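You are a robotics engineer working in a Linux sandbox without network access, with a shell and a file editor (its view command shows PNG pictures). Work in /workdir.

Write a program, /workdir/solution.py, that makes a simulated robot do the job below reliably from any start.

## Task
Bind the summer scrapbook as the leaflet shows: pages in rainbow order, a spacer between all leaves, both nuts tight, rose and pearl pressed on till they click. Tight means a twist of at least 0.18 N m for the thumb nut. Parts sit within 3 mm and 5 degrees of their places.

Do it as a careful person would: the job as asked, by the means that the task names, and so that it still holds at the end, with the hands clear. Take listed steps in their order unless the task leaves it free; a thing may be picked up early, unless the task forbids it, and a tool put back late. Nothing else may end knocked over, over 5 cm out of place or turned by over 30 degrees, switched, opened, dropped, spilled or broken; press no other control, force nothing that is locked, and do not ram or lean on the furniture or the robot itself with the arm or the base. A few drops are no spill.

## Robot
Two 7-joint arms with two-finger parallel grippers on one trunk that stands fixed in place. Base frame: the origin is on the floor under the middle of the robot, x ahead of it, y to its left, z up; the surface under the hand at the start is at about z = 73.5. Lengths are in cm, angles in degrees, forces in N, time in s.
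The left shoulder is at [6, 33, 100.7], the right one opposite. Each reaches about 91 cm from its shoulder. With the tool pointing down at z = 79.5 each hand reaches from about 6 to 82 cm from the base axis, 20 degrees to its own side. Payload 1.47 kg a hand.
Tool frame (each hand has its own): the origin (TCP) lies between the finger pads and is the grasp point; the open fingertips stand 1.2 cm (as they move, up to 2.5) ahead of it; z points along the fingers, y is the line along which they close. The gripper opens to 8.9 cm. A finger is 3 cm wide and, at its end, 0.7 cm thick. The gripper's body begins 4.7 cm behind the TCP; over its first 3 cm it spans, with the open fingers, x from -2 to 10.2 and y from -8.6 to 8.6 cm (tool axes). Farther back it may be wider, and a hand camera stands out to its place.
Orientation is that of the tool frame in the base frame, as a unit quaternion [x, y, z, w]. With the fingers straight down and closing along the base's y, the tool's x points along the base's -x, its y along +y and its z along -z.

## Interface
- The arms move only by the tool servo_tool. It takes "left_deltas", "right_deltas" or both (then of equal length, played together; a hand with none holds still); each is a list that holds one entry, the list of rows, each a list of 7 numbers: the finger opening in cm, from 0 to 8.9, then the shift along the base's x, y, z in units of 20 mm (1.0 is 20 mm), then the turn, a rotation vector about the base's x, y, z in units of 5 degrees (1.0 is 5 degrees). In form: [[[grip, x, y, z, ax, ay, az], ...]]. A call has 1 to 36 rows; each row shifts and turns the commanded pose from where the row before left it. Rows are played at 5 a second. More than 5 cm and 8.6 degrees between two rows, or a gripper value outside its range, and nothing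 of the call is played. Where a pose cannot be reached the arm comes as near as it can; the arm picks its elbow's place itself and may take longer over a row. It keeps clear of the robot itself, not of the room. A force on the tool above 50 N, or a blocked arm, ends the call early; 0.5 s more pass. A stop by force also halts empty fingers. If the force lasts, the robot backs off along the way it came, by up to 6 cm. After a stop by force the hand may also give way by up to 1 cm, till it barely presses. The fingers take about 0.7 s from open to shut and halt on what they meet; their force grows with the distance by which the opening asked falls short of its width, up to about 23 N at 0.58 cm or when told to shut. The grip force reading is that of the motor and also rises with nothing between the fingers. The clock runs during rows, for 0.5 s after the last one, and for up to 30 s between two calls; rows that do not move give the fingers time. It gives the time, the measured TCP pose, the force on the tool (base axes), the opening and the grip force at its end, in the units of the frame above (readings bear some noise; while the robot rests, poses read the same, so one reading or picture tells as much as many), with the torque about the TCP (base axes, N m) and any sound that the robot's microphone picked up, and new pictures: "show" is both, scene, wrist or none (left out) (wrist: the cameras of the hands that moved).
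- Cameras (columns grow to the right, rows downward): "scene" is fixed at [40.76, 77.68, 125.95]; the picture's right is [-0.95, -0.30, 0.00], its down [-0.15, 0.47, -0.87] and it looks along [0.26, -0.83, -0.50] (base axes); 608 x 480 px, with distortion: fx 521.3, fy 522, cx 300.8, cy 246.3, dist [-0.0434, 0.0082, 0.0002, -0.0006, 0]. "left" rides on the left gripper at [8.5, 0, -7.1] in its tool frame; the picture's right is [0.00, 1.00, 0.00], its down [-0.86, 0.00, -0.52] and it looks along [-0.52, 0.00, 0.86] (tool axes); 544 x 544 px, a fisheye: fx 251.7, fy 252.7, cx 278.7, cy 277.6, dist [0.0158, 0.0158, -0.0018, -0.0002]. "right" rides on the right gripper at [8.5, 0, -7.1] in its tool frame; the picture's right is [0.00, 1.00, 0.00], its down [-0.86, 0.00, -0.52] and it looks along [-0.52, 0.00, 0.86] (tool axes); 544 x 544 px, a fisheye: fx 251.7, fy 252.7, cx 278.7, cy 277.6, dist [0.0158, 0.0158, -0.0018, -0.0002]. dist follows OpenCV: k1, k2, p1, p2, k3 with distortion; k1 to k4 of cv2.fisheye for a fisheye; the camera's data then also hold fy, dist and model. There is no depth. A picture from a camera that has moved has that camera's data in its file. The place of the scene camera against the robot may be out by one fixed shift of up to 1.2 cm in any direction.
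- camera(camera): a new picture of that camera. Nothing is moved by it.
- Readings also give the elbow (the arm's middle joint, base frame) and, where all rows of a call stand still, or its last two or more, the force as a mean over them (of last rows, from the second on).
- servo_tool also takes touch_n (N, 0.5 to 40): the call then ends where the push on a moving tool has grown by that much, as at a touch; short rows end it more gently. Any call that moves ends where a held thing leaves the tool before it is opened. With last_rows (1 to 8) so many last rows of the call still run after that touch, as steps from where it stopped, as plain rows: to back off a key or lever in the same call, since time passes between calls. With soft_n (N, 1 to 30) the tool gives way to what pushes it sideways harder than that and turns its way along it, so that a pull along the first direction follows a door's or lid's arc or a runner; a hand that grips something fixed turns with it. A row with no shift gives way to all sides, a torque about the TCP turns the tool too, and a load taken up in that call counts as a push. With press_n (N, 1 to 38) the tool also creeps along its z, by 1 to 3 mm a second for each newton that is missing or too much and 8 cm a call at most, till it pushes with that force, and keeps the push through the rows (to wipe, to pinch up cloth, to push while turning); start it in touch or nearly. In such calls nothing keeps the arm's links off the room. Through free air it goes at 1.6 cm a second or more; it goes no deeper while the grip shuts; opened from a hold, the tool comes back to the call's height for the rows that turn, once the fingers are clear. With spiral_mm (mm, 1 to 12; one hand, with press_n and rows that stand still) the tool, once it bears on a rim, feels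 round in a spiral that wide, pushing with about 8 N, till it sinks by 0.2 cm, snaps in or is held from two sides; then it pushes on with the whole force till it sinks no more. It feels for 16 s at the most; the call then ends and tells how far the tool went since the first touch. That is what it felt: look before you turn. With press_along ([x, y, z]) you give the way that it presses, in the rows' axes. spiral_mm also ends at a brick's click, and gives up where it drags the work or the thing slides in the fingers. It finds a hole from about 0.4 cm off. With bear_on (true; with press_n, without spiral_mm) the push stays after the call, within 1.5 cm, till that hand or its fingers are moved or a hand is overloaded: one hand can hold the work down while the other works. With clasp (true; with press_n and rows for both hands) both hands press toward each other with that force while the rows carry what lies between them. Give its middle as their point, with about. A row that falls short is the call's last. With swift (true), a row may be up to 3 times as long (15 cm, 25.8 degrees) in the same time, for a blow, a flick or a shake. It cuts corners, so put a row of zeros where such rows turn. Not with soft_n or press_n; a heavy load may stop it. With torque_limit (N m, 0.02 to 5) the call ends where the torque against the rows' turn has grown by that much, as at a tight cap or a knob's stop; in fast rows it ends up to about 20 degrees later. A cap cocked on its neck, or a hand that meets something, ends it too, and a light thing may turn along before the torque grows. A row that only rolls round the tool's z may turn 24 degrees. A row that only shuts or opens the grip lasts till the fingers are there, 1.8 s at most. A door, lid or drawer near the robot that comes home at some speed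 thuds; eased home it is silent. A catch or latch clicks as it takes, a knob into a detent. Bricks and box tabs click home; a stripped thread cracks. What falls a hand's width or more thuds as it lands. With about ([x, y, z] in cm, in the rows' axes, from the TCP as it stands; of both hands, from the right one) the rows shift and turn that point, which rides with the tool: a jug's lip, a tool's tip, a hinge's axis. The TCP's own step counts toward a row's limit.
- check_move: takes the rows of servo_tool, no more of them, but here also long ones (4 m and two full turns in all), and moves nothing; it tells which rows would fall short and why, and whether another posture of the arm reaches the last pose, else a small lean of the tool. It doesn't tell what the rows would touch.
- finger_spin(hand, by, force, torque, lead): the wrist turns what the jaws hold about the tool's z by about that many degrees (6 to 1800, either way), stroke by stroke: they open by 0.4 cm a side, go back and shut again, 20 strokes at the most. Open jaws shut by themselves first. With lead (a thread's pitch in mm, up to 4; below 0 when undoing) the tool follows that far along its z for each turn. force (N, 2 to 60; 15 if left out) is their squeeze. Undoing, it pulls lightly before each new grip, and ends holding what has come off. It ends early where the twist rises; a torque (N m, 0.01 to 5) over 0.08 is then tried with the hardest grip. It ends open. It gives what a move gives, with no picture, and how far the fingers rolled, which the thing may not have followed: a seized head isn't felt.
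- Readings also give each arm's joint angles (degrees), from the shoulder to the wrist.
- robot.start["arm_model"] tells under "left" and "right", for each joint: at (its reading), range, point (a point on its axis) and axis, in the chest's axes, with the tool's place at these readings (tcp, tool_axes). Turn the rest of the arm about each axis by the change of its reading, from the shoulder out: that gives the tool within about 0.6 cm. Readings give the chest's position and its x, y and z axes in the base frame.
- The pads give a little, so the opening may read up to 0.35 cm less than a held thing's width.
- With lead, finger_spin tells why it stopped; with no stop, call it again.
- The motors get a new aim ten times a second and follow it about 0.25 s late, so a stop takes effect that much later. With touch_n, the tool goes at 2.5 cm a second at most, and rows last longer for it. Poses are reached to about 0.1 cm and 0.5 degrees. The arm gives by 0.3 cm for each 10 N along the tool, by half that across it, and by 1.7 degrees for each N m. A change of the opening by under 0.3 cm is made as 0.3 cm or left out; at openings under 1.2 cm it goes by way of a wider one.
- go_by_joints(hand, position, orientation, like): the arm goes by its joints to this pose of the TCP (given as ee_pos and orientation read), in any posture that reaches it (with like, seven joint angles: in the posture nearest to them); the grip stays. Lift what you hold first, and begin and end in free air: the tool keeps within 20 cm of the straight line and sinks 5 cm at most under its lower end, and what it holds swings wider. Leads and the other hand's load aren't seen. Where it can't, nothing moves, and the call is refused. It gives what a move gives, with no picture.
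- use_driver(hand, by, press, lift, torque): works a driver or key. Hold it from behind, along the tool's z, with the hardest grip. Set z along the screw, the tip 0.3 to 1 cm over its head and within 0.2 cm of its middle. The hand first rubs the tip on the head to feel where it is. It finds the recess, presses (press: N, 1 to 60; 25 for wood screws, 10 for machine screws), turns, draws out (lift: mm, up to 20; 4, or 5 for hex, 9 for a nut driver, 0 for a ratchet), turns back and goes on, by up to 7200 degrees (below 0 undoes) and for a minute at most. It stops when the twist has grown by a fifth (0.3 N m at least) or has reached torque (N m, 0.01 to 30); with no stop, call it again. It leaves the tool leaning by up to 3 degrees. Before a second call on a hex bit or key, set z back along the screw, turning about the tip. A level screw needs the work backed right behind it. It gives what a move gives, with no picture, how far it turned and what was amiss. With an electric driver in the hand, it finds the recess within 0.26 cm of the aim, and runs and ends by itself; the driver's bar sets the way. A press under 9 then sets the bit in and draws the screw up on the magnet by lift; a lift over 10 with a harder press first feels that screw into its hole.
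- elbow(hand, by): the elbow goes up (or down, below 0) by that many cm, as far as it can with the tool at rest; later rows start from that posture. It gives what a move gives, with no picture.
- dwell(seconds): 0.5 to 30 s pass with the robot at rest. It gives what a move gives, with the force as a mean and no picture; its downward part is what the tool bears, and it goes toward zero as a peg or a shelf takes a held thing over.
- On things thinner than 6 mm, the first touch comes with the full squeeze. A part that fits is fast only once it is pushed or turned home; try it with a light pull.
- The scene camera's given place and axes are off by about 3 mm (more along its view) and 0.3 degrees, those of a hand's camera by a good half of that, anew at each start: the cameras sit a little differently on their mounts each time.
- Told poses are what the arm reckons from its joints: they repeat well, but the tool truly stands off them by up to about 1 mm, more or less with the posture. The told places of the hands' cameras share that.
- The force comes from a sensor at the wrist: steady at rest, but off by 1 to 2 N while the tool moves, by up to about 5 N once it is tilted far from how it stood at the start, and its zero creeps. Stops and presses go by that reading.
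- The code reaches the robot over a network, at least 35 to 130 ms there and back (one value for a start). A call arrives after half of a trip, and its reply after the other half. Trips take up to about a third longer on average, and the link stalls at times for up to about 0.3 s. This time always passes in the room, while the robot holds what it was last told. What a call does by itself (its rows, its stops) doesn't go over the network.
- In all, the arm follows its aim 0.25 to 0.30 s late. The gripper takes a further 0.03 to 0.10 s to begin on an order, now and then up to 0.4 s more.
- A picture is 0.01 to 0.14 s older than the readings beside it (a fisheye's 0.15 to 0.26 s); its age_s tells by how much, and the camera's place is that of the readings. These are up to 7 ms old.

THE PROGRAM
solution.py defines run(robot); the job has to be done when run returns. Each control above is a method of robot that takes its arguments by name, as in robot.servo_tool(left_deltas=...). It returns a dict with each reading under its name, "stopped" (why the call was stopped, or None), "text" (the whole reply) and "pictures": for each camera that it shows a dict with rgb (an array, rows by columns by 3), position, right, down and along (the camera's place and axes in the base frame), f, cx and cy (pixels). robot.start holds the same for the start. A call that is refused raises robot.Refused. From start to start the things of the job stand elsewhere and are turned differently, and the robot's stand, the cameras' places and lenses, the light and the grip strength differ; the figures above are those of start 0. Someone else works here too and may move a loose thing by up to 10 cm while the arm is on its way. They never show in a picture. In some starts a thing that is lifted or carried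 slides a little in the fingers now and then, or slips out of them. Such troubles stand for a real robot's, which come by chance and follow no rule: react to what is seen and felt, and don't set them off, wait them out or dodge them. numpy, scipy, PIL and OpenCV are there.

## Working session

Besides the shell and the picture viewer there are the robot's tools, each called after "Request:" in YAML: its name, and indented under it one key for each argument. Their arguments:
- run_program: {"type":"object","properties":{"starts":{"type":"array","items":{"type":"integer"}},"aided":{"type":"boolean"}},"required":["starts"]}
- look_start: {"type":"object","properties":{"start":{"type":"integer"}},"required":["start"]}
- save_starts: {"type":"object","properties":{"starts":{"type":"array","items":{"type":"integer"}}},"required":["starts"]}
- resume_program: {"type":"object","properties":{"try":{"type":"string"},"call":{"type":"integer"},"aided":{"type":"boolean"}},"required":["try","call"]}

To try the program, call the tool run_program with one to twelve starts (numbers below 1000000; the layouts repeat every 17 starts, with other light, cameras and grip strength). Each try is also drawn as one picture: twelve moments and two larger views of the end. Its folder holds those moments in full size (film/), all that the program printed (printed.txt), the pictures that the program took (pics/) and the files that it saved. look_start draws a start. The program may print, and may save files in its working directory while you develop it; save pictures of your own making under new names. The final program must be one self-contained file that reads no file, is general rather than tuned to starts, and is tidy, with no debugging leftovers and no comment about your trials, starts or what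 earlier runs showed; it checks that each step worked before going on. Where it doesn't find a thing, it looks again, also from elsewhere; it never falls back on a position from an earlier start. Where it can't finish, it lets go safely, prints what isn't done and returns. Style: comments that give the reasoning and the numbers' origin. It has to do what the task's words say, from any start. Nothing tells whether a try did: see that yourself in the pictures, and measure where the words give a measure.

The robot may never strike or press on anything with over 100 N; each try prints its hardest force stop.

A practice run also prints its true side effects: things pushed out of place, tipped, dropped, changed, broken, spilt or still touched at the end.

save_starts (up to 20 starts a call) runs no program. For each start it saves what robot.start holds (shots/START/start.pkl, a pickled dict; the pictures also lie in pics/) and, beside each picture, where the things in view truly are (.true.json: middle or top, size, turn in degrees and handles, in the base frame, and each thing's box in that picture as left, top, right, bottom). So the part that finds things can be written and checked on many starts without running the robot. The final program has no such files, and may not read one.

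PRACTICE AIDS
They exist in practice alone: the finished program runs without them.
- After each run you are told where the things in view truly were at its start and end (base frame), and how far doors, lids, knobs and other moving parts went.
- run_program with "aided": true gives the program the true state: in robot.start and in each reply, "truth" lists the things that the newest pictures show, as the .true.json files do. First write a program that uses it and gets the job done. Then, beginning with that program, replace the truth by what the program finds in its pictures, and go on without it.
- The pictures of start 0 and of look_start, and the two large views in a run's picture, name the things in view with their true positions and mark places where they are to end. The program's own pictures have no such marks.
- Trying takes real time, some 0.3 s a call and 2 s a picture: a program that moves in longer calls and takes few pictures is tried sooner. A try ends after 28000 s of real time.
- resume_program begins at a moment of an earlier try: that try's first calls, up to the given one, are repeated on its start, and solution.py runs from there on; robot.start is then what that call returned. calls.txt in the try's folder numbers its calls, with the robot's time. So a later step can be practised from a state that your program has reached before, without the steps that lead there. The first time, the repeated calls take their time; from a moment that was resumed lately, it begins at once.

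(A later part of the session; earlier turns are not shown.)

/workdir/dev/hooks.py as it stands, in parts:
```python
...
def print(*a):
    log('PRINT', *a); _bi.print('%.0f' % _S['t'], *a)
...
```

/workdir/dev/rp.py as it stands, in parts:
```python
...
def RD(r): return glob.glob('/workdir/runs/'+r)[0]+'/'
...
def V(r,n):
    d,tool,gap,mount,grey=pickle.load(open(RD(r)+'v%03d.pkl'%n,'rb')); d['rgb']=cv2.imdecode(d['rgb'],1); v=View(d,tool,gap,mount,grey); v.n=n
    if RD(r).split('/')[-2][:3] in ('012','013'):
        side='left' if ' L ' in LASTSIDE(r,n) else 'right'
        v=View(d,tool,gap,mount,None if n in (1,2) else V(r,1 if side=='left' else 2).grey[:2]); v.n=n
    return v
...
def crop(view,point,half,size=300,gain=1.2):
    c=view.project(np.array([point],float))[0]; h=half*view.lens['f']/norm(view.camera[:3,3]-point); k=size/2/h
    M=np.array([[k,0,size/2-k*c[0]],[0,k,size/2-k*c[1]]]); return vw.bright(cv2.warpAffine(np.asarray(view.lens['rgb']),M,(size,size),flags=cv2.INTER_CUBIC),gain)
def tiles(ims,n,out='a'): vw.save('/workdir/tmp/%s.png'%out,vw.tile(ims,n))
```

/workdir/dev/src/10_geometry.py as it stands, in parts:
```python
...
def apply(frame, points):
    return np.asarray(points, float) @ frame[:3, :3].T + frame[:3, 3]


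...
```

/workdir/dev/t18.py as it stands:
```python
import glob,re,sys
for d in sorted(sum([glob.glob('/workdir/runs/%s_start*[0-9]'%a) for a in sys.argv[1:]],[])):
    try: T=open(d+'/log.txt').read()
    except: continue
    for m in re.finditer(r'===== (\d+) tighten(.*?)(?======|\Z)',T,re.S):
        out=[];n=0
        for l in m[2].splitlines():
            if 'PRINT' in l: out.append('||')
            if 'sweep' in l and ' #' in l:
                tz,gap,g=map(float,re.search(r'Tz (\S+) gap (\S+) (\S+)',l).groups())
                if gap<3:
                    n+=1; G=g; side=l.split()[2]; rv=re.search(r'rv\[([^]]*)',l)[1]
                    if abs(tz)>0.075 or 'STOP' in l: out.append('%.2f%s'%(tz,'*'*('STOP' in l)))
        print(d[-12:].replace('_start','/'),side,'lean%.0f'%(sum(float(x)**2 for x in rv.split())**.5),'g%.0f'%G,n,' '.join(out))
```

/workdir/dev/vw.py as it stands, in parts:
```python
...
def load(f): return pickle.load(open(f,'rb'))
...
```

Request:
run_program:
  starts: [119,120,121,122,123,124,125,126,127,128,129,135]

```text
start 119: the program ran to its end; ended at 1439 s after 699 calls; force stops 0; side effects: none; picture: runs/044_start119/film.png
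truly, at the start (base frame, cm): spacer strip middle [67.5, 34.1, 75.5], turned -90.0 degrees; scrapbook page middle [53.5, 28.6, 75.7], turned -90.0 degrees; spacer strip middle [67.5, 30.5, 75.5], turned -90.0 degrees; scrapbook page middle [53.5, -20.4, 75.7], turned -90.0 degrees; spacer strip middle [67.5, 26.9, 75.5], turned -90.0 degrees; scrapbook page middle [53.5, 12.6, 75.7], turned -90.0 degrees; spacer strip middle [67.5, 23.3, 75.5], turned -90.0 degrees; scrapbook page middle [53.5, -36.4, 75.7], turned -90.0 degrees; spacer strip middle [67.5, -33.9, 75.5], turned -90.0 degrees; scrapbook page middle [53.0, -3.9, 75.7], turned -90.0 degrees; spacer strip middle [67.5, -37.5, 75.5], turned -90.0 degrees; scrapbook page middle [66.3, 12.6, 75.7], turned -90.0 degrees; spacer strip middle [67.5, -41.1, 75.5], turned -90.0 degrees; scrapbook front cover middle [71.4, -19.0, 75.8], turned 1.0 degrees; binding bar middle [67.5, -30.3, 75.4], turned -90.0 degrees; thumb nut middle [76.5, 26.5, 75.1], turned -90.0 degrees
truly, at the end (base frame, cm): scrapbook page middle [66.3, -3.8, 75.8], turned -90.0 degrees; scrapbook page middle [66.3, -3.8, 76.6], turned -90.0 degrees; scrapbook page middle [66.3, -3.8, 77.4], turned -90.0 degrees; scrapbook page middle [66.3, -3.8, 78.2], turned -90.0 degrees; scrapbook page middle [66.3, -3.8, 79.0], turned -90.0 degrees; scrapbook page middle [66.3, -3.8, 79.9], turned -90.0 degrees; scrapbook front cover middle [66.3, -3.3, 80.9], turned -90.0 degrees; binding bar middle [66.2, 2.2, 80.6], turned -90.0 degrees; thumb nut middle [69.3, 2.1, 81.5], turned -21.0 degrees; thumb nut middle [63.3, 2.1, 81.5], turned -28.0 degrees; rose stud middle [63.5, -2.9, 81.4], turned 169.0 degrees; pearl stud middle [63.5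, -7.3, 81.6], turned 130.0 degrees; blue shorts middle [64.7, 58.4, 76.7], its own corners (two of the hem, then the upper outer ends) [[60.2, 59.8, 73.6], [61.5, 47.1, 73.6], [72.4, 46.6, 74.1], [74.8, 59.7, 73.8]], the middle of its top edge [67.3, 50.7, 73.6], 19% lying open
1439 The scrapbook is bound.

start 120: the program ran to its end; ended at 1401 s after 697 calls; force stops 0; side effects: none; picture: runs/044_start120/film.png
truly, at the start (base frame, cm): spacer strip middle [67.5, 39.1, 75.5], turned -90.0 degrees; scrapbook page middle [53.5, 33.6, 75.7], turned -90.0 degrees; spacer strip middle [67.5, 35.5, 75.5], turned -90.0 degrees; scrapbook page middle [53.5, -15.4, 75.7], turned -90.0 degrees; spacer strip middle [67.5, 31.9, 75.5], turned -90.0 degrees; scrapbook page middle [53.5, 17.6, 75.7], turned -90.0 degrees; spacer strip middle [67.5, 28.3, 75.5], turned -90.0 degrees; scrapbook page middle [53.5, -31.4, 75.7], turned -90.0 degrees; spacer strip middle [67.5, -28.9, 75.5], turned -90.0 degrees; scrapbook page middle [53.0, 1.1, 75.7], turned -90.0 degrees; spacer strip middle [67.5, -32.5, 75.5], turned -90.0 degrees; scrapbook page middle [66.3, 17.6, 75.7], turned -90.0 degrees; spacer strip middle [67.5, -36.1, 75.5], turned -90.0 degrees; scrapbook front cover middle [66.3, -15.0, 75.9], turned -90.0 degrees; binding bar middle [67.5, -25.3, 75.4], turned -90.0 degrees; thumb nut middle [75.2, 33.0, 75.1], turned 68.0 degrees
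truly, at the end (base frame, cm): scrapbook page middle [66.4, 1.2, 75.8], turned -90.0 degrees; scrapbook page middle [66.3, 1.2, 76.6], turned -90.0 degrees; scrapbook page middle [66.4, 1.2, 77.4], turned -90.0 degrees; spacer strip middle [66.4, 7.1, 77.4], turned -90.0 degrees; scrapbook page middle [66.4, 1.2, 78.2], turned -90.0 degrees; scrapbook page middle [66.4, 1.2, 79.0], turned -90.0 degrees; scrapbook page middle [66.3, 1.2, 79.9], turned -90.0 degrees; scrapbook front cover middle [66.3, 1.6, 80.9], turned -90.0 degrees; binding bar middle [66.3, 7.1, 80.6], turned -90.0 degrees; thumb nut middle [69.3, 7.1, 81.5], turned -48.0 degrees; thumb nut middle [63.3, 7.1, 81.5], turned -33.0 degrees; rose stud middle [63.5, 2.1, 81.4], turned -165.0 degrees; pearl stud middle [63.5, -2.3, 81.6], turned -86.0 degrees; blue shorts middle [64.7, 63.4, 76.7], its own corners (two of the hem, then the upper outer ends) [[60.2, 64.8, 73.6], [61.5, 52.1, 73.6], [72.4, 51.7, 74.1], [74.8, 64.7, 73.8]], the middle of its top edge [67.3, 55.7, 73.6], 19% lying open
1401 The scrapbook is bound.

start 121: the program ran to its end; ended at 1651 s after 842 calls; force stops 0; side effects: none; picture: runs/044_start121/film.png
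truly, at the start (base frame, cm): spacer strip middle [67.5, 29.1, 75.5], turned -90.0 degrees; scrapbook page middle [53.5, 23.6, 75.7], turned -90.0 degrees; spacer strip middle [67.5, 25.5, 75.5], turned -90.0 degrees; scrapbook page middle [53.5, -25.4, 75.7], turned -90.0 degrees; spacer strip middle [67.5, 21.9, 75.5], turned -90.0 degrees; scrapbook page middle [53.5, 7.6, 75.7], turned -90.0 degrees; spacer strip middle [67.5, 18.3, 75.5], turned -90.0 degrees; scrapbook page middle [53.5, -41.4, 75.7], turned -90.0 degrees; spacer strip middle [67.5, -38.9, 75.5], turned -90.0 degrees; scrapbook page middle [53.0, -8.9, 75.7], turned -90.0 degrees; spacer strip middle [67.5, -42.5, 75.5], turned -90.0 degrees; scrapbook page middle [66.3, 7.6, 75.7], turned -90.0 degrees; spacer strip middle [67.5, -46.1, 75.5], turned -90.0 degrees; scrapbook front cover middle [71.2, -28.9, 75.8], turned -3.0 degrees; binding bar middle [67.5, -35.3, 75.4], turned -90.0 degrees; thumb nut middle [76.5, 21.5, 75.1], turned -90.0 degrees
truly, at the end (base frame, cm): spacer strip middle [66.2, -3.1, 75.1], turned -90.0 degrees; scrapbook page middle [66.3, -9.0, 75.8], turned -90.0 degrees; spacer strip middle [66.3, -3.1, 75.9], turned -90.0 degrees; scrapbook page middle [66.3, -9.0, 76.6], turned -90.0 degrees; spacer strip middle [66.2, -3.1, 76.6], turned -90.0 degrees; scrapbook page middle [66.3, -8.9, 77.4], turned -90.0 degrees; spacer strip middle [66.3, -3.0, 77.4], turned -90.0 degrees; scrapbook page middle [66.3, -8.9, 78.2], turned -90.0 degrees; spacer strip middle [66.3, -3.1, 78.2], turned -90.0 degrees; scrapbook page middle [66.3, -8.9, 79.0], turned -90.0 degrees; spacer strip middle [66.3, -3.1, 79.0], turned -90.0 degrees; scrapbook page middle [66.3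, -8.9, 79.9], turned -90.0 degrees; spacer strip middle [66.2, -3.0, 79.7], turned -90.0 degrees; scrapbook front cover middle [66.3, -8.4, 80.9], turned -90.0 degrees; binding bar middle [66.2, -2.9, 80.6], turned -90.0 degrees; thumb nut middle [69.3, -3.0, 81.5], turned 179.0 degrees
673 the front cover has moved
693 the right hand did not arrive: stopped in row 6 (right hand): the held thing left the tool; the commanded pose is now the measured one
890 the thumb nut has moved
920 the left hand did not arrive: stopped in row 6 (left hand): the held thing left the tool; the commanded pose is now the measured one
1564 the right hand did not arrive: stopped in row 4 (right hand): the held thing left the tool; the commanded pose is now the measured one
1651 The scrapbook is bound.

start 122: the program ran to its end; ended at 1392 s after 697 calls; force stops 0; side effects: none; picture: runs/044_start122/film.png
truly, at the start (base frame, cm): spacer strip middle [67.5, 29.1, 75.5], turned -90.0 degrees; scrapbook page middle [53.5, 23.6, 75.7], turned -90.0 degrees; spacer strip middle [67.5, 25.5, 75.5], turned -90.0 degrees; scrapbook page middle [53.5, -25.4, 75.7], turned -90.0 degrees; spacer strip middle [67.5, 21.9, 75.5], turned -90.0 degrees; scrapbook page middle [53.5, 7.6, 75.7], turned -90.0 degrees; spacer strip middle [67.5, 18.3, 75.5], turned -90.0 degrees; scrapbook page middle [53.5, -41.4, 75.7], turned -90.0 degrees; spacer strip middle [67.5, -38.9, 75.5], turned -90.0 degrees; scrapbook page middle [53.0, -8.9, 75.7], turned -90.0 degrees; spacer strip middle [67.5, -42.5, 75.5], turned -90.0 degrees; scrapbook page middle [66.3, 7.6, 75.7], turned -90.0 degrees; spacer strip middle [67.5, -46.1, 75.5], turned -90.0 degrees; scrapbook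 front cover middle [66.3, -25.0, 75.9], turned -90.0 degrees; binding bar middle [67.5, -35.3, 75.4], turned -90.0 degrees; thumb nut middle [76.5, 21.5, 75.1], turned -90.0 degrees
truly, at the end (base frame, cm): spacer strip middle [66.4, -2.9, 75.1], turned -90.0 degrees; scrapbook page middle [66.3, -8.8, 75.8], turned -90.0 degrees; spacer strip middle [66.4, -2.9, 75.9], turned -90.0 degrees; scrapbook page middle [66.4, -8.8, 76.6], turned -90.0 degrees; spacer strip middle [66.4, -2.9, 76.6], turned -90.0 degrees; scrapbook page middle [66.4, -8.8, 77.4], turned -90.0 degrees; spacer strip middle [66.3, -2.9, 77.4], turned -90.0 degrees; scrapbook page middle [66.4, -8.8, 78.2], turned -90.0 degrees; spacer strip middle [66.4, -3.0, 78.2], turned -90.0 degrees; scrapbook page middle [66.4, -8.8, 79.0], turned -90.0 degrees; spacer strip middle [66.3, -3.0, 79.0], turned -90.0 degrees; scrapbook page middle [66.4, -8.8, 79.9], turned -90.0 degrees; spacer strip middle [66.3, -3.0, 79.7], turned -90.0 degrees; scrapbook front cover middle [66.3, -8.4, 80.9], turned -90.0 degrees; binding bar middle [66.3, -2.9, 80.6], turned -90.0 degrees; thumb nut middle [69.4, -2.9, 81.5], turned -166.0 degrees
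1392 The scrapbook is bound.

start 123: the program ran to its end; ended at 1441 s after 722 calls; force stops 0; side effects: none; picture: runs/044_start123/film.png
truly, at the start (base frame, cm): spacer strip middle [67.5, 34.1, 75.5], turned -90.0 degrees; scrapbook page middle [53.5, 28.6, 75.7], turned -90.0 degrees; spacer strip middle [67.5, 30.5, 75.5], turned -90.0 degrees; scrapbook page middle [53.5, -20.4, 75.7], turned -90.0 degrees; spacer strip middle [67.5, 26.9, 75.5], turned -90.0 degrees; scrapbook page middle [53.5, 12.6, 75.7], turned -90.0 degrees; spacer strip middle [67.5, 23.3, 75.5], turned -90.0 degrees; scrapbook page middle [53.5, -36.4, 75.7], turned -90.0 degrees; spacer strip middle [67.5, -33.9, 75.5], turned -90.0 degrees; scrapbook page middle [53.0, -3.9, 75.7], turned -90.0 degrees; spacer strip middle [67.5, -37.5, 75.5], turned -90.0 degrees; scrapbook page middle [66.3, 12.6, 75.7], turned -90.0 degrees; spacer strip middle [67.5, -41.1, 75.5], turned -90.0 degrees; scrapbook front cover middle [66.3, -20.0, 75.9], turned -90.0 degrees; binding bar middle [67.5, -30.3, 75.4], turned -90.0 degrees; thumb nut middle [76.0, 27.4, 75.1], turned 61.0 degrees
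truly, at the end (base frame, cm): scrapbook page middle [66.4, -3.8, 75.8], turned -90.0 degrees; scrapbook page middle [66.4, -3.9, 76.6], turned -90.0 degrees; scrapbook page middle [66.4, -3.9, 77.4], turned -90.0 degrees; scrapbook page middle [66.4, -3.8, 78.2], turned -90.0 degrees; scrapbook page middle [66.4, -3.8, 79.0], turned -90.0 degrees; scrapbook page middle [66.4, -3.8, 79.9], turned -90.0 degrees; scrapbook front cover middle [66.3, -3.3, 80.9], turned -90.0 degrees; binding bar middle [66.3, 2.2, 80.6], turned -90.0 degrees; thumb nut middle [69.4, 2.1, 81.5], turned 38.0 degrees; thumb nut middle [63.4, 2.1, 81.5], turned -39.0 degrees; rose stud middle [63.5, -2.9, 81.4], turned 175.0 degrees; pearl stud middle [63.5, -7.3, 81.6], turned 108.0 degrees; blue shorts middle [64.7, 58.4, 76.7], its own corners (two of the hem, then the upper outer ends) [[60.2, 59.8, 73.6], [61.5, 47.1, 73.6], [72.4, 46.7, 74.1], [74.8, 59.7, 73.8]], the middle of its top edge [67.3, 50.7, 73.6], 19% lying open
1441 The scrapbook is bound.

start 124: the program ran to its end; ended at 1972 s after 1043 calls; force stops 0; side effects: none; picture: runs/044_start124/film.png
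truly, at the start (base frame, cm): spacer strip middle [67.5, 29.1, 75.5], turned -90.0 degrees; scrapbook page middle [53.5, 23.6, 75.7], turned -90.0 degrees; spacer strip middle [67.5, 25.5, 75.5], turned -90.0 degrees; scrapbook page middle [53.5, -25.4, 75.7], turned -90.0 degrees; spacer strip middle [67.5, 21.9, 75.5], turned -90.0 degrees; scrapbook page middle [53.5, 7.6, 75.7], turned -90.0 degrees; spacer strip middle [67.5, 18.3, 75.5], turned -90.0 degrees; scrapbook page middle [53.5, -41.4, 75.7], turned -90.0 degrees; spacer strip middle [67.5, -38.9, 75.5], turned -90.0 degrees; scrapbook page middle [53.0, -8.9, 75.7], turned -90.0 degrees; spacer strip middle [67.5, -42.5, 75.5], turned -90.0 degrees; scrapbook page middle [66.3, 7.6, 75.7], turned -90.0 degrees; spacer strip middle [67.5, -46.1, 75.5], turned -90.0 degrees; scrapbook front cover middle [69.7, -26.1, 75.9], turned 161.0 degrees; binding bar middle [67.5, -35.3, 75.4], turned -90.0 degrees; thumb nut middle [75.5, 20.5, 75.1], turned -22.0 degrees
truly, at the end (base frame, cm): scrapbook page middle [66.4, -8.9, 75.8], turned -90.0 degrees; scrapbook page middle [66.4, -8.9, 76.6], turned -90.0 degrees; scrapbook page middle [66.4, -8.9, 77.4], turned -90.0 degrees; scrapbook page middle [66.4, -8.8, 78.2], turned -90.0 degrees; scrapbook page middle [66.4, -8.9, 79.0], turned -90.0 degrees; scrapbook page middle [66.3, -8.9, 79.9], turned -90.0 degrees; scrapbook front cover middle [66.3, -8.4, 80.9], turned -90.0 degrees; binding bar middle [66.3, -2.9, 80.6], turned -90.0 degrees; thumb nut middle [69.3, -3.0, 81.5], turned -98.0 degrees; thumb nut middle [63.3, -3.0, 81.5], turned -61.0 degrees; rose stud middle [63.5, -8.0, 81.4], turned -31.0 degrees; pearl stud middle [63.6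, -12.4, 81.6], turned -168.0 degrees; blue shorts middle [64.7, 53.4, 76.7], its own corners (two of the hem, then the upper outer ends) [[60.2, 54.8, 73.6], [61.5, 42.1, 73.6], [72.4, 41.7, 74.1], [74.8, 54.7, 73.8]], the middle of its top edge [67.3, 45.7, 73.6], 19% lying open
621 the right hand did not arrive: stopped in row 5 (right hand): the held thing left the tool; the commanded pose is now the measured one
670 the fingers do not get down beside the spacer
695 the fingers do not get down beside the spacer
721 the fingers do not get down beside the spacer
776 the fingers do not get down beside the spacer
842 the spacer has moved
914 the right hand did not arrive: stopped in row 7 (right hand): the held thing left the tool; the commanded pose is now the measured one
1172 the left hand did not arrive: stopped in row 9 (left hand): the held thing left the tool; the commanded pose is now the measured one
1836 the right hand did not arrive: stopped in row 7 (right hand): the held thing left the tool; the commanded pose is now the measured one
1972 The scrapbook is bound.

start 125: the program ran to its end; ended at 1444 s after 788 calls; force stops 0; side effects: none; picture: runs/044_start125/film.png
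truly, at the start (base frame, cm): spacer strip middle [67.5, 19.1, 75.5], turned -90.0 degrees; scrapbook page middle [53.5, 13.6, 75.7], turned -90.0 degrees; spacer strip middle [67.5, 15.5, 75.5], turned -90.0 degrees; scrapbook page middle [53.5, -35.4, 75.7], turned -90.0 degrees; spacer strip middle [67.5, 11.9, 75.5], turned -90.0 degrees; scrapbook page middle [53.5, -2.4, 75.7], turned -90.0 degrees; spacer strip middle [67.5, 8.3, 75.5], turned -90.0 degrees; scrapbook page middle [53.5, -51.4, 75.7], turned -90.0 degrees; spacer strip middle [67.5, -48.9, 75.5], turned -90.0 degrees; scrapbook page middle [53.0, -18.9, 75.7], turned -90.0 degrees; spacer strip middle [67.5, -52.5, 75.5], turned -90.0 degrees; scrapbook page middle [66.3, -2.4, 75.7], turned -90.0 degrees; spacer strip middle [67.5, -56.1, 75.5], turned -90.0 degrees; scrapbook front cover middle [66.3, -35.0, 75.9], turned -90.0 degrees; binding bar middle [67.5, -45.3, 75.4], turned -90.0 degrees; thumb nut middle [76.5, 11.5, 75.1], turned -90.0 degrees
truly, at the end (base frame, cm): scrapbook page middle [66.4, -18.8, 75.8], turned -90.0 degrees; scrapbook page middle [66.5, -18.8, 76.6], turned -89.0 degrees; scrapbook page middle [66.4, -18.8, 77.4], turned -90.0 degrees; scrapbook page middle [66.3, -18.8, 78.2], turned -90.0 degrees; scrapbook page middle [66.4, -18.8, 79.0], turned -90.0 degrees; scrapbook page middle [66.4, -18.8, 79.9], turned -90.0 degrees; scrapbook front cover middle [66.3, -18.4, 80.9], turned -90.0 degrees; binding bar middle [66.3, -12.9, 80.6], turned -90.0 degrees; thumb nut middle [69.4, -13.0, 81.5], turned -143.0 degrees; thumb nut middle [63.4, -12.9, 81.5], turned -170.0 degrees; rose stud middle [63.5, -17.9, 81.4], turned -164.0 degrees; pearl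 stud middle [63.5, -22.3, 81.6], turned -122.0 degrees; blue shorts middle [64.7, 43.4, 76.7], its own corners (two of the hem, then the upper outer ends) [[60.2, 44.8, 73.6], [61.5, 32.1, 73.6], [72.4, 31.7, 74.1], [74.8, 44.7, 73.8]], the middle of its top edge [67.3, 35.7, 73.6], 19% lying open
180 the left hand did not arrive: stopped in row 10 (left hand): the held thing left the tool; the commanded pose is now the measured one
1444 The scrapbook is bound.

start 126: the program ran to its end; ended at 1493 s after 744 calls; force stops 0; side effects: none; picture: runs/044_start126/film.png
truly, at the start (base frame, cm): spacer strip middle [67.5, 24.1, 75.5], turned -90.0 degrees; scrapbook page middle [53.5, 18.6, 75.7], turned -90.0 degrees; spacer strip middle [67.5, 20.5, 75.5], turned -90.0 degrees; scrapbook page middle [53.5, -30.4, 75.7], turned -90.0 degrees; spacer strip middle [67.5, 16.9, 75.5], turned -90.0 degrees; scrapbook page middle [53.5, 2.6, 75.7], turned -90.0 degrees; spacer strip middle [67.5, 13.3, 75.5], turned -90.0 degrees; scrapbook page middle [53.5, -46.4, 75.7], turned -90.0 degrees; spacer strip middle [67.5, -43.9, 75.5], turned -90.0 degrees; scrapbook page middle [53.0, -13.9, 75.7], turned -90.0 degrees; spacer strip middle [67.5, -47.5, 75.5], turned -90.0 degrees; scrapbook page middle [66.3, 2.6, 75.7], turned -90.0 degrees; spacer strip middle [67.5, -51.1, 75.5], turned -90.0 degrees; scrapbook front cover middle [66.3, -30.0, 75.9], turned -90.0 degrees; binding bar middle [67.5, -40.3, 75.4], turned -90.0 degrees; thumb nut middle [76.5, 16.5, 75.1], turned -90.0 degrees
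truly, at the end (base frame, cm): spacer strip middle [66.3, -7.9, 75.1], turned -89.0 degrees; scrapbook page middle [66.4, -13.9, 75.8], turned -89.0 degrees; spacer strip middle [66.3, -7.9, 75.9], turned -89.0 degrees; scrapbook page middle [66.4, -13.9, 76.6], turned -90.0 degrees; spacer strip middle [66.3, -7.9, 76.6], turned -90.0 degrees; scrapbook page middle [66.4, -13.8, 77.4], turned -90.0 degrees; spacer strip middle [66.3, -7.9, 77.4], turned -90.0 degrees; scrapbook page middle [66.4, -13.8, 78.2], turned -90.0 degrees; spacer strip middle [66.4, -8.0, 78.2], turned -90.0 degrees; scrapbook page middle [66.4, -13.8, 79.0], turned -90.0 degrees; spacer strip middle [66.3, -8.0, 79.0], turned -90.0 degrees; scrapbook page middle [66.4, -13.8, 79.9], turned -90.0 degrees; spacer strip middle [66.3, -7.9, 79.7], turned -90.0 degrees; scrapbook front cover middle [66.3, -13.4, 80.9], turned -90.0 degrees; binding bar middle [66.3, -7.9, 80.6], turned -90.0 degrees; thumb nut middle [69.3, -7.9, 81.5], turned -175.0 degrees
806 the left hand did not arrive: stopped in row 7 (left hand): the held thing left the tool; the commanded pose is now the measured one
1493 The scrapbook is bound.

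start 127: the program ran to its end; ended at 1470 s after 714 calls; force stops 0; side effects: none; picture: runs/044_start127/film.png
truly, at the start (base frame, cm): spacer strip middle [67.5, 29.1, 75.5], turned -90.0 degrees; scrapbook page middle [53.5, 23.6, 75.7], turned -90.0 degrees; spacer strip middle [67.5, 25.5, 75.5], turned -90.0 degrees; scrapbook page middle [53.5, -25.4, 75.7], turned -90.0 degrees; spacer strip middle [67.5, 21.9, 75.5], turned -90.0 degrees; scrapbook page middle [53.5, 7.6, 75.7], turned -90.0 degrees; spacer strip middle [67.5, 18.3, 75.5], turned -90.0 degrees; scrapbook page middle [53.5, -41.4, 75.7], turned -90.0 degrees; spacer strip middle [67.5, -38.9, 75.5], turned -90.0 degrees; scrapbook page middle [53.0, -8.9, 75.7], turned -90.0 degrees; spacer strip middle [67.5, -42.5, 75.5], turned -90.0 degrees; scrapbook page middle [66.3, 7.6, 75.7], turned -90.0 degrees; spacer strip middle [67.5, -46.1, 75.5], turned -90.0 degrees; scrapbook front cover middle [66.3, -25.0, 75.9], turned -90.0 degrees; binding bar middle [67.5, -35.3, 75.4], turned -90.0 degrees; thumb nut middle [76.5, 21.5, 75.1], turned -90.0 degrees
truly, at the end (base frame, cm): scrapbook page middle [66.5, -8.8, 75.8], turned -89.0 degrees; scrapbook page middle [66.5, -8.8, 76.6], turned -89.0 degrees; scrapbook page middle [66.5, -8.8, 77.4], turned -89.0 degrees; scrapbook page middle [66.5, -8.8, 78.2], turned -89.0 degrees; scrapbook page middle [66.5, -8.8, 79.0], turned -89.0 degrees; scrapbook page middle [66.4, -8.8, 79.9], turned -90.0 degrees; scrapbook front cover middle [66.3, -8.3, 80.9], turned -90.0 degrees; binding bar middle [66.3, -2.8, 80.6], turned -90.0 degrees; thumb nut middle [69.4, -2.9, 81.5], turned 170.0 degrees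; thumb nut middle [63.4, -2.9, 81.5], turned -61.0 degrees; rose stud middle [63.5, -7.9, 81.4], turned -114.0 degrees; pearl stud middle [63.6, -12.3, 81.6], turned 128.0 degrees; blue shorts middle [64.7, 53.4, 76.7], its own corners (two of the hem, then the upper outer ends) [[60.2, 54.8, 73.6], [61.5, 42.1, 73.6], [72.4, 41.7, 74.1], [74.8, 54.7, 73.8]], the middle of its top edge [67.3, 45.7, 73.6], 19% lying open
1470 The scrapbook is bound.

start 128: the program ran to its end; ended at 1480 s after 742 calls; force stops 0; side effects: none; picture: runs/044_start128/film.png
truly, at the start (base frame, cm): spacer strip middle [67.5, 24.1, 75.5], turned -90.0 degrees; scrapbook page middle [53.5, 18.6, 75.7], turned -90.0 degrees; spacer strip middle [67.5, 20.5, 75.5], turned -90.0 degrees; scrapbook page middle [53.5, -30.4, 75.7], turned -90.0 degrees; spacer strip middle [67.5, 16.9, 75.5], turned -90.0 degrees; scrapbook page middle [53.5, 2.6, 75.7], turned -90.0 degrees; spacer strip middle [67.5, 13.3, 75.5], turned -90.0 degrees; scrapbook page middle [53.5, -46.4, 75.7], turned -90.0 degrees; spacer strip middle [67.5, -43.9, 75.5], turned -90.0 degrees; scrapbook page middle [53.0, -13.9, 75.7], turned -90.0 degrees; spacer strip middle [67.5, -47.5, 75.5], turned -90.0 degrees; scrapbook page middle [66.3, 2.6, 75.7], turned -90.0 degrees; spacer strip middle [67.5, -51.1, 75.5], turned -90.0 degrees; scrapbook front cover middle [66.3, -30.0, 75.9], turned -90.0 degrees; binding bar middle [67.5, -40.3, 75.4], turned -90.0 degrees; thumb nut middle [75.1, 17.0, 75.1], turned 47.0 degrees
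truly, at the end (base frame, cm): spacer strip middle [66.4, -7.9, 75.1], turned -90.0 degrees; scrapbook page middle [66.4, -13.8, 75.8], turned -90.0 degrees; spacer strip middle [66.3, -7.9, 75.9], turned -90.0 degrees; scrapbook page middle [66.4, -13.8, 76.6], turned -90.0 degrees; spacer strip middle [66.3, -7.9, 76.6], turned -90.0 degrees; scrapbook page middle [66.4, -13.9, 77.4], turned -90.0 degrees; spacer strip middle [66.4, -8.0, 77.4], turned -90.0 degrees; scrapbook page middle [66.4, -13.8, 78.2], turned -90.0 degrees; spacer strip middle [66.4, -8.0, 78.2], turned -90.0 degrees; scrapbook page middle [66.4, -13.8, 79.0], turned -90.0 degrees; spacer strip middle [66.3, -8.0, 79.0], turned -90.0 degrees; scrapbook page middle [66.4, -13.8, 79.9], turned -90.0 degrees; spacer strip middle [66.3, -8.0, 79.7], turned -90.0 degrees; scrapbook front cover middle [66.3, -13.3, 80.9], turned -90.0 degrees; binding bar middle [66.3, -7.9, 80.6], turned -90.0 degrees; thumb nut middle [69.3, -7.9, 81.5], turned -25.0 degrees
1480 The scrapbook is bound.

start 129: the program ran to its end; ended at 1506 s after 781 calls; force stops 0; side effects: none; picture: runs/044_start129/film.png
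truly, at the start (base frame, cm): spacer strip middle [72.5, 29.1, 75.5], turned -90.0 degrees; scrapbook page middle [58.5, 23.6, 75.7], turned -90.0 degrees; spacer strip middle [72.5, 25.5, 75.5], turned -90.0 degrees; scrapbook page middle [58.5, -25.4, 75.7], turned -90.0 degrees; spacer strip middle [72.5, 21.9, 75.5], turned -90.0 degrees; scrapbook page middle [58.5, 7.6, 75.7], turned -90.0 degrees; spacer strip middle [72.5, 18.3, 75.5], turned -90.0 degrees; scrapbook page middle [58.5, -41.4, 75.7], turned -90.0 degrees; spacer strip middle [72.5, -38.9, 75.5], turned -90.0 degrees; scrapbook page middle [58.0, -8.9, 75.7], turned -90.0 degrees; spacer strip middle [72.5, -42.5, 75.5], turned -90.0 degrees; scrapbook page middle [71.3, 7.6, 75.7], turned -90.0 degrees; spacer strip middle [72.5, -46.1, 75.5], turned -90.0 degrees; scrapbook front cover middle [71.3, -25.0, 75.9], turned -90.0 degrees; binding bar middle [72.5, -35.3, 75.4], turned -90.0 degrees; thumb nut middle [83.4, 20.9, 75.1], turned 59.0 degrees
truly, at the end (base frame, cm): scrapbook page middle [71.4, -8.8, 75.8], turned -90.0 degrees; scrapbook page middle [71.4, -8.9, 76.6], turned -90.0 degrees; scrapbook page middle [71.4, -8.8, 77.4], turned -90.0 degrees; scrapbook page middle [71.4, -8.8, 78.2], turned -90.0 degrees; scrapbook page middle [71.4, -8.8, 79.0], turned -90.0 degrees; scrapbook page middle [71.4, -8.8, 79.9], turned -90.0 degrees; scrapbook front cover middle [71.3, -8.3, 80.9], turned -90.0 degrees; binding bar middle [71.3, -2.8, 80.6], turned -90.0 degrees; thumb nut middle [74.4, -2.9, 81.5], turned 9.0 degrees; thumb nut middle [68.4, -2.9, 81.5], turned -160.0 degrees; blue shorts middle [69.7, 53.4, 76.7], its own corners (two of the hem, then the upper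 outer ends) [[65.2, 54.8, 73.6], [66.5, 42.1, 73.6], [77.4, 41.7, 74.1], [79.8, 54.7, 73.8]], the middle of its top edge [72.3, 45.7, 73.6], 19% lying open
278 the left hand did not arrive: stopped in row 9 (left hand): the held thing left the tool; the commanded pose is now the measured one
1506 The scrapbook is bound.

start 135: the program ran to its end; ended at 1386 s after 691 calls; force stops 0; side effects: none; picture: runs/044_start135/film.png
truly, at the start (base frame, cm): spacer strip middle [72.5, 29.1, 75.5], turned -90.0 degrees; scrapbook page middle [58.5, 23.6, 75.7], turned -90.0 degrees; spacer strip middle [72.5, 25.5, 75.5], turned -90.0 degrees; scrapbook page middle [58.5, -25.4, 75.7], turned -90.0 degrees; spacer strip middle [72.5, 21.9, 75.5], turned -90.0 degrees; scrapbook page middle [58.5, 7.6, 75.7], turned -90.0 degrees; spacer strip middle [72.5, 18.3, 75.5], turned -90.0 degrees; scrapbook page middle [58.5, -41.4, 75.7], turned -90.0 degrees; spacer strip middle [72.5, -38.9, 75.5], turned -90.0 degrees; scrapbook page middle [58.0, -8.9, 75.7], turned -90.0 degrees; spacer strip middle [72.5, -42.5, 75.5], turned -90.0 degrees; scrapbook page middle [71.3, 7.6, 75.7], turned -90.0 degrees; spacer strip middle [72.5, -46.1, 75.5], turned -90.0 degrees; scrapbook front cover middle [71.3, -25.0, 75.9], turned -90.0 degrees; binding bar middle [72.5, -35.3, 75.4], turned -90.0 degrees; thumb nut middle [81.5, 21.5, 75.1], turned -90.0 degrees
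truly, at the end (base frame, cm): scrapbook page middle [71.4, -8.9, 75.8], turned -90.0 degrees; scrapbook page middle [71.4, -8.8, 76.6], turned -90.0 degrees; scrapbook page middle [71.4, -8.9, 77.4], turned -90.0 degrees; scrapbook page middle [71.4, -8.8, 78.2], turned -90.0 degrees; scrapbook page middle [71.4, -8.8, 79.0], turned -90.0 degrees; scrapbook page middle [71.4, -8.8, 79.9], turned -90.0 degrees; scrapbook front cover middle [71.3, -8.3, 80.9], turned -90.0 degrees; binding bar middle [71.3, -2.9, 80.6], turned -90.0 degrees; thumb nut middle [74.4, -2.9, 81.5], turned -168.0 degrees; thumb nut middle [68.4, -2.9, 81.5], turned 179.0 degrees; rose stud middle [68.5, -7.9, 81.4], turned 127.0 degrees; pearl stud middle [68.5, -12.3, 81.6], turned 117.0 degrees; blue shorts middle [69.7, 53.4, 76.7], its own corners (two of the hem, then the upper outer ends) [[65.2, 54.8, 73.6], [66.5, 42.1, 73.6], [77.4, 41.7, 74.1], [79.8, 54.7, 73.8]], the middle of its top edge [72.3, 45.7, 73.6], 19% lying open
1386 The scrapbook is bound.
```

```bash
cd /workdir/dev; ls ../runs/044_start129/film; python - <<'E'
from PIL import Image
print(Image.open('/workdir/runs/044_start129/film.png').size)
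E
for r in ../runs/044_start*; do echo "$r clicks: $(grep -c 'snap\|click' $r/log.txt) heard: $(grep -o "'heard': [^}]*" $r/log.txt | cut -c10-60 | sort | uniq -c | tr '\n' ' ')"; done; python t18.py 044 | cut -c1-220 | head -40
```

```text
00_0s.png
01_63s.png
02_100s.png
03_163s.png
04_232s.png
05_364s.png
06_507s.png
07_734s.png
08_865s.png
09_1072s.png
10_1253s.png
11_1506s.png
(1280, 1000)
../runs/044_start119 clicks: 2 heard:       2 'snap' 
../runs/044_start120 clicks: 2 heard:       2 'snap' 
../runs/044_start121 clicks: 2 heard:       2 'snap' 
../runs/044_start122 clicks: 2 heard:       2 'snap' 
../runs/044_start123 clicks: 2 heard:       2 'snap' 
../runs/044_start124 clicks: 2 heard:       2 'snap'       3 'thud' 
../runs/044_start125 clicks: 2 heard:       2 'snap' 
../runs/044_start126 clicks: 2 heard:       2 'snap' 
../runs/044_start127 clicks: 2 heard:       2 'snap' 
../runs/044_start128 clicks: 2 heard:       2 'snap' 
../runs/044_start129 clicks: 2 heard:       2 'snap' 
../runs/044_start135 clicks: 2 heard:       2 'snap' 
044/119 L lean0 g22 24 0.12 -0.02* -0.07* -0.06*
044/119 L lean0 g22 24 0.09 -0.04* -0.05* -0.07*
044/120 L lean0 g22 24 0.10 -0.05* -0.05* -0.08*
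044/120 L lean0 g21 24 0.08 -0.08* -0.07* -0.05*
044/121 R lean0 g28 24 0.08 -0.07* -0.19* -0.17*
044/121 R lean0 g26 24 -0.11* -0.12* -0.12*
044/122 R lean0 g25 24 0.13 -0.07* -0.08* -0.06*
044/122 R lean0 g26 24 0.12 -0.04* -0.07* -0.09*
044/123 L lean0 g20 24 -0.04* -0.07* -0.02*
044/123 L lean0 g20 25 0.08 0.09 -0.05* -0.05* -0.07*
044/124 R lean0 g26 24 0.12 -0.07* -0.13* -0.10*
044/124 R lean0 g26 24 0.08 -0.07* -0.08* -0.09*
044/125 R lean0 g26 24 0.16 -0.08* -0.06* -0.08*
044/125 R lean0 g26 24 0.09 -0.05* -0.08* -0.06*
044/126 R lean0 g26 24 0.14 -0.04* -0.06* -0.05*
044/126 R lean0 g27 24 0.13 -0.03* -0.06* -0.07*
044/127 R lean0 g26 24 0.11 0.00* -0.05* -0.06*
044/127 R lean0 g28 24 0.08 -0.07* -0.10* -0.09*
044/128 R lean0 g21 24 0.10 -0.05* -0.06* -0.08*
044/128 R lean0 g22 24 0.09 -0.04* -0.09* -0.07*
044/129 R lean14 g26 24 -0.08 -0.08 0.09 -0.14* -0.09* -0.13*
044/129 R lean0 g27 24 -0.09* -0.12* -0.14*
044/135 R lean14 g25 24 0.12 -0.05* -0.02* 0.01*
044/135 R lean0 g26 24 0.09 -0.10* -0.08* -0.07*
```

View /workdir/runs/044_start129/film.png

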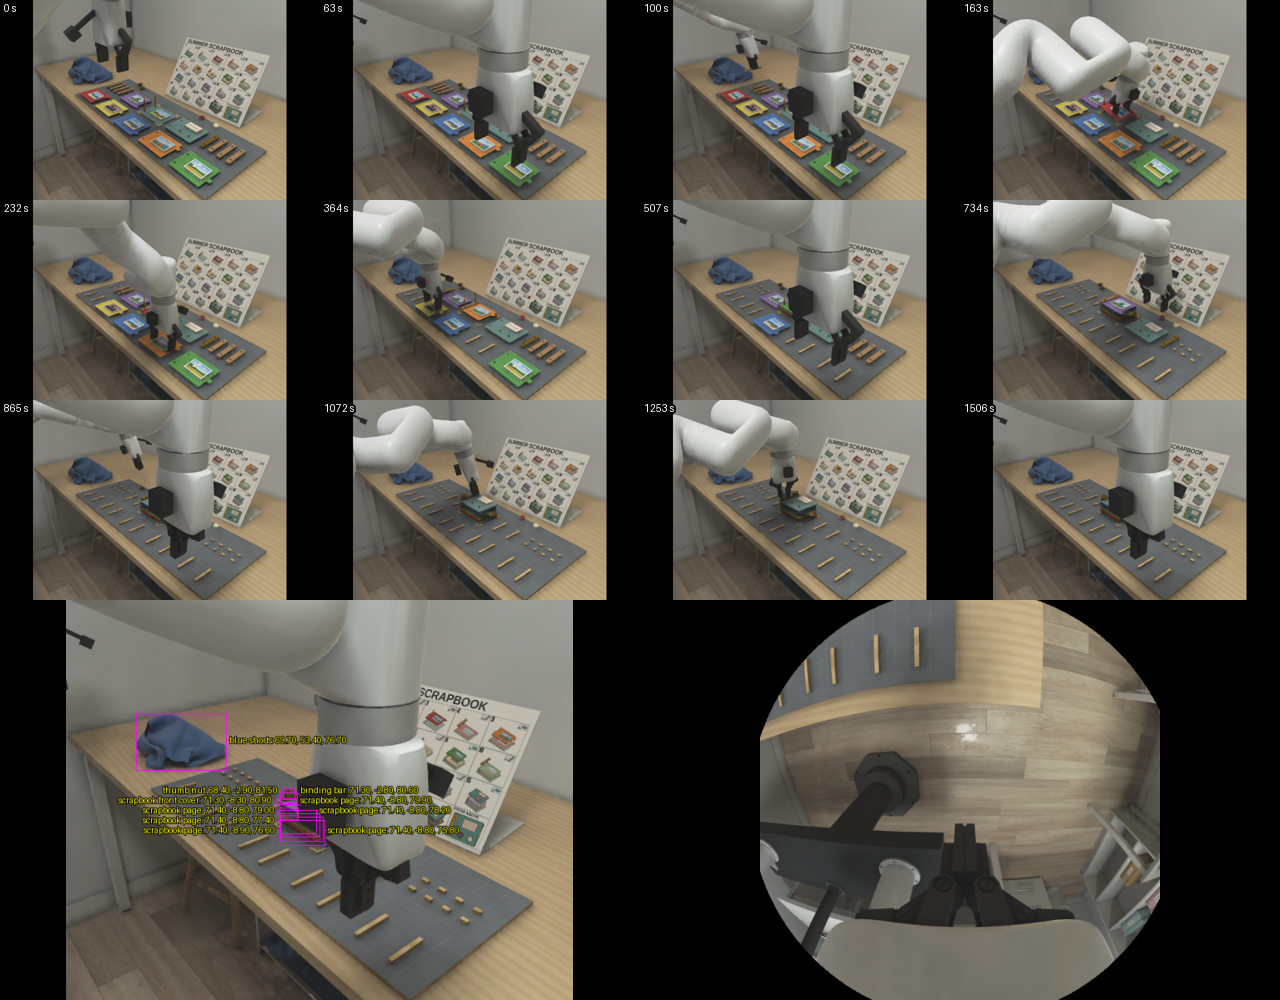

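```bash
cd /workdir/dev && python - <<'E'
from rp import *
from PIL import Image
ims=[];ends=[]
for s in (121,122,126,128,129):
    r='044_start%d'%s; n=max(int(p[-7:-4]) for p in glob.glob(RD(r)+'v[0-9]*.pkl'))
    d=pickle.load(open(sorted(glob.glob(RD(r)+'state_2[0-9].pkl'))[-1],'rb'))
    ims.append(crop(V(r,n),apply(d['book'],[0,-5.5,6.2]),8,260))
    e=np.asarray(Image.open(sorted(glob.glob(RD(r)+'film/11*'))[0]).convert('RGB')); h,w=e.shape[:2]
    ends.append(cv2.resize(e[h//2-110:h//2+130,w//2-120:w//2+120],(260,260),interpolation=cv2.INTER_CUBIC))
tiles(ims+ends,5)
E
for s in 121 122 126 128 129 119; do echo $s; grep -B3 "snap" ../runs/044_start$s/log.txt | grep "snap" | cut -c1-175; grep FELT ../runs/044_start$s/log.txt | awk '{printf "%s ",$3}'; echo; done
```

```text
121
1536.4 #763 R command<press_home  [63.52 -7.9  84.51] rv[ 0.1 -0.2] yaw 0.3 e[-0.01  0.03 -0.12][ 0.1 -0.2 -0. ] F [-4.5, -1.7, 11.8] Tz -0.08 gap 0.0 22.0  {'heard': 'snap'} 
1644.8 #839 R command<press_home  [ 63.48 -12.36  84.73] rv[0.1 0. ] yaw 0.3 e[ 0.04 -0.03 -0.13][-0.1 -0.1 -0. ] F [-2.7, -0.7, 5.8] Tz -0.03 gap 0.0 22.5  {'heard': 'snap'} 
-0.038 -0.058 -0.008 0.163 0.447 
122
1328.8 #660 R command<press_home  [63.52 -8.01 84.5 ] rv[ 0.3 -0.3] yaw -0.1 e[-0.01  0.04 -0.09][ 0.1 -0.1  0. ] F [-5.2, -1.1, 11.4] Tz -0.03 gap 0.0 21.4  {'heard': 'snap'}
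1386.7 #694 R command<press_home  [ 63.56 -12.47  84.69] rv[0.1 0.1] yaw -0.3 e[ 0.    0.01 -0.14][-0.  -0.1 -0. ] F [-7.5, -1.3, 12.7] Tz 0.0 gap 0.0 21.9  {'heard': 'snap'} 
-0.085 -0.075 -0.055 0.115 0.295 
126
1429.9 #707 R command<press_home  [ 63.46 -13.    84.51] rv[-0.1 -0.3] yaw -0.3 e[ 0.03  0.01 -0.12][-0.1 -0.1 -0. ] F [-3.7, -1.1, 11.9] Tz 0.01 gap 0.0 21.7  {'heard': 'snap
1486.8 #741 R command<press_home  [ 63.49 -17.35  84.73] rv[-0.2 -0.3] yaw -0.3 e[ 0.   -0.01 -0.1 ][ 0.  -0.  -0.1] F [-6.2, -1.7, 12.8] Tz 0.01 gap 0.0 22.0  {'heard': 'snap
-0.091 -0.091 -0.071 0.110 0.280 
128
1417.4 #705 R command<press_home  [ 63.54 -12.91  84.55] rv[ 0.3 -0.1] yaw 0.5 e[ 0.04 -0.02 -0.12][ 0.1 -0.2 -0. ] F [-1.5, 0.1, 6.4] Tz 0.0 gap 0.0 22.9  {'heard': 'snap'} 
1473.4 #739 R command<press_home  [ 63.56 -17.35  84.69] rv[-0.   0.1] yaw 0.3 e[-0.03  0.02 -0.14][ 0.  -0.1 -0. ] F [-4.7, -0.3, 11.9] Tz 0.01 gap 0.0 22.3  {'heard': 'snap'
-0.040 -0.050 -0.020 0.148 0.329 
129
1448.5 #745 R command<press_home  [68.49 -7.85 84.53] rv[ 0.  -0.5] yaw 0.0 e[-0.05 -0.01 -0.11][ 0.1 -0.2  0. ] F [-5.1, -1.1, 12.6] Tz -0.04 gap 0.0 21.7  {'heard': 'snap'} 
1500.6 #778 R command<press_home  [ 68.54 -12.23  84.74] rv[ 0.1 -0.1] yaw -0.0 e[ 0.04 -0.04 -0.1 ][ 0.  -0.1 -0. ] F [-2.6, -0.6, 6.0] Tz -0.05 gap 0.0 23.0  {'heard': 'snap
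-0.128 -0.158 -0.128 0.004 0.134 
119
1378.2 #662 R command<press_home  [63.58 -2.88 84.53] rv[-0.1 -0.3] yaw 0.7 e[ 0.03 -0.02 -0.1 ][-0.   0.1 -0. ] F [-3.4, -3.1, 12.5] Tz 0.02 gap 0.0 21.8  {'heard': 'snap'} 
1433.2 #696 R command<press_home  [63.48 -7.35 84.74] rv[-0.2 -0.1] yaw 0.5 e[-0.06  0.02 -0.1 ][-0.   0.   0.1] F [-5.4, -3.1, 12.2] Tz 0.02 gap 0.0 22.3  {'heard': 'snap'} 
-0.106 -0.106 -0.076 0.084 0.265 
```

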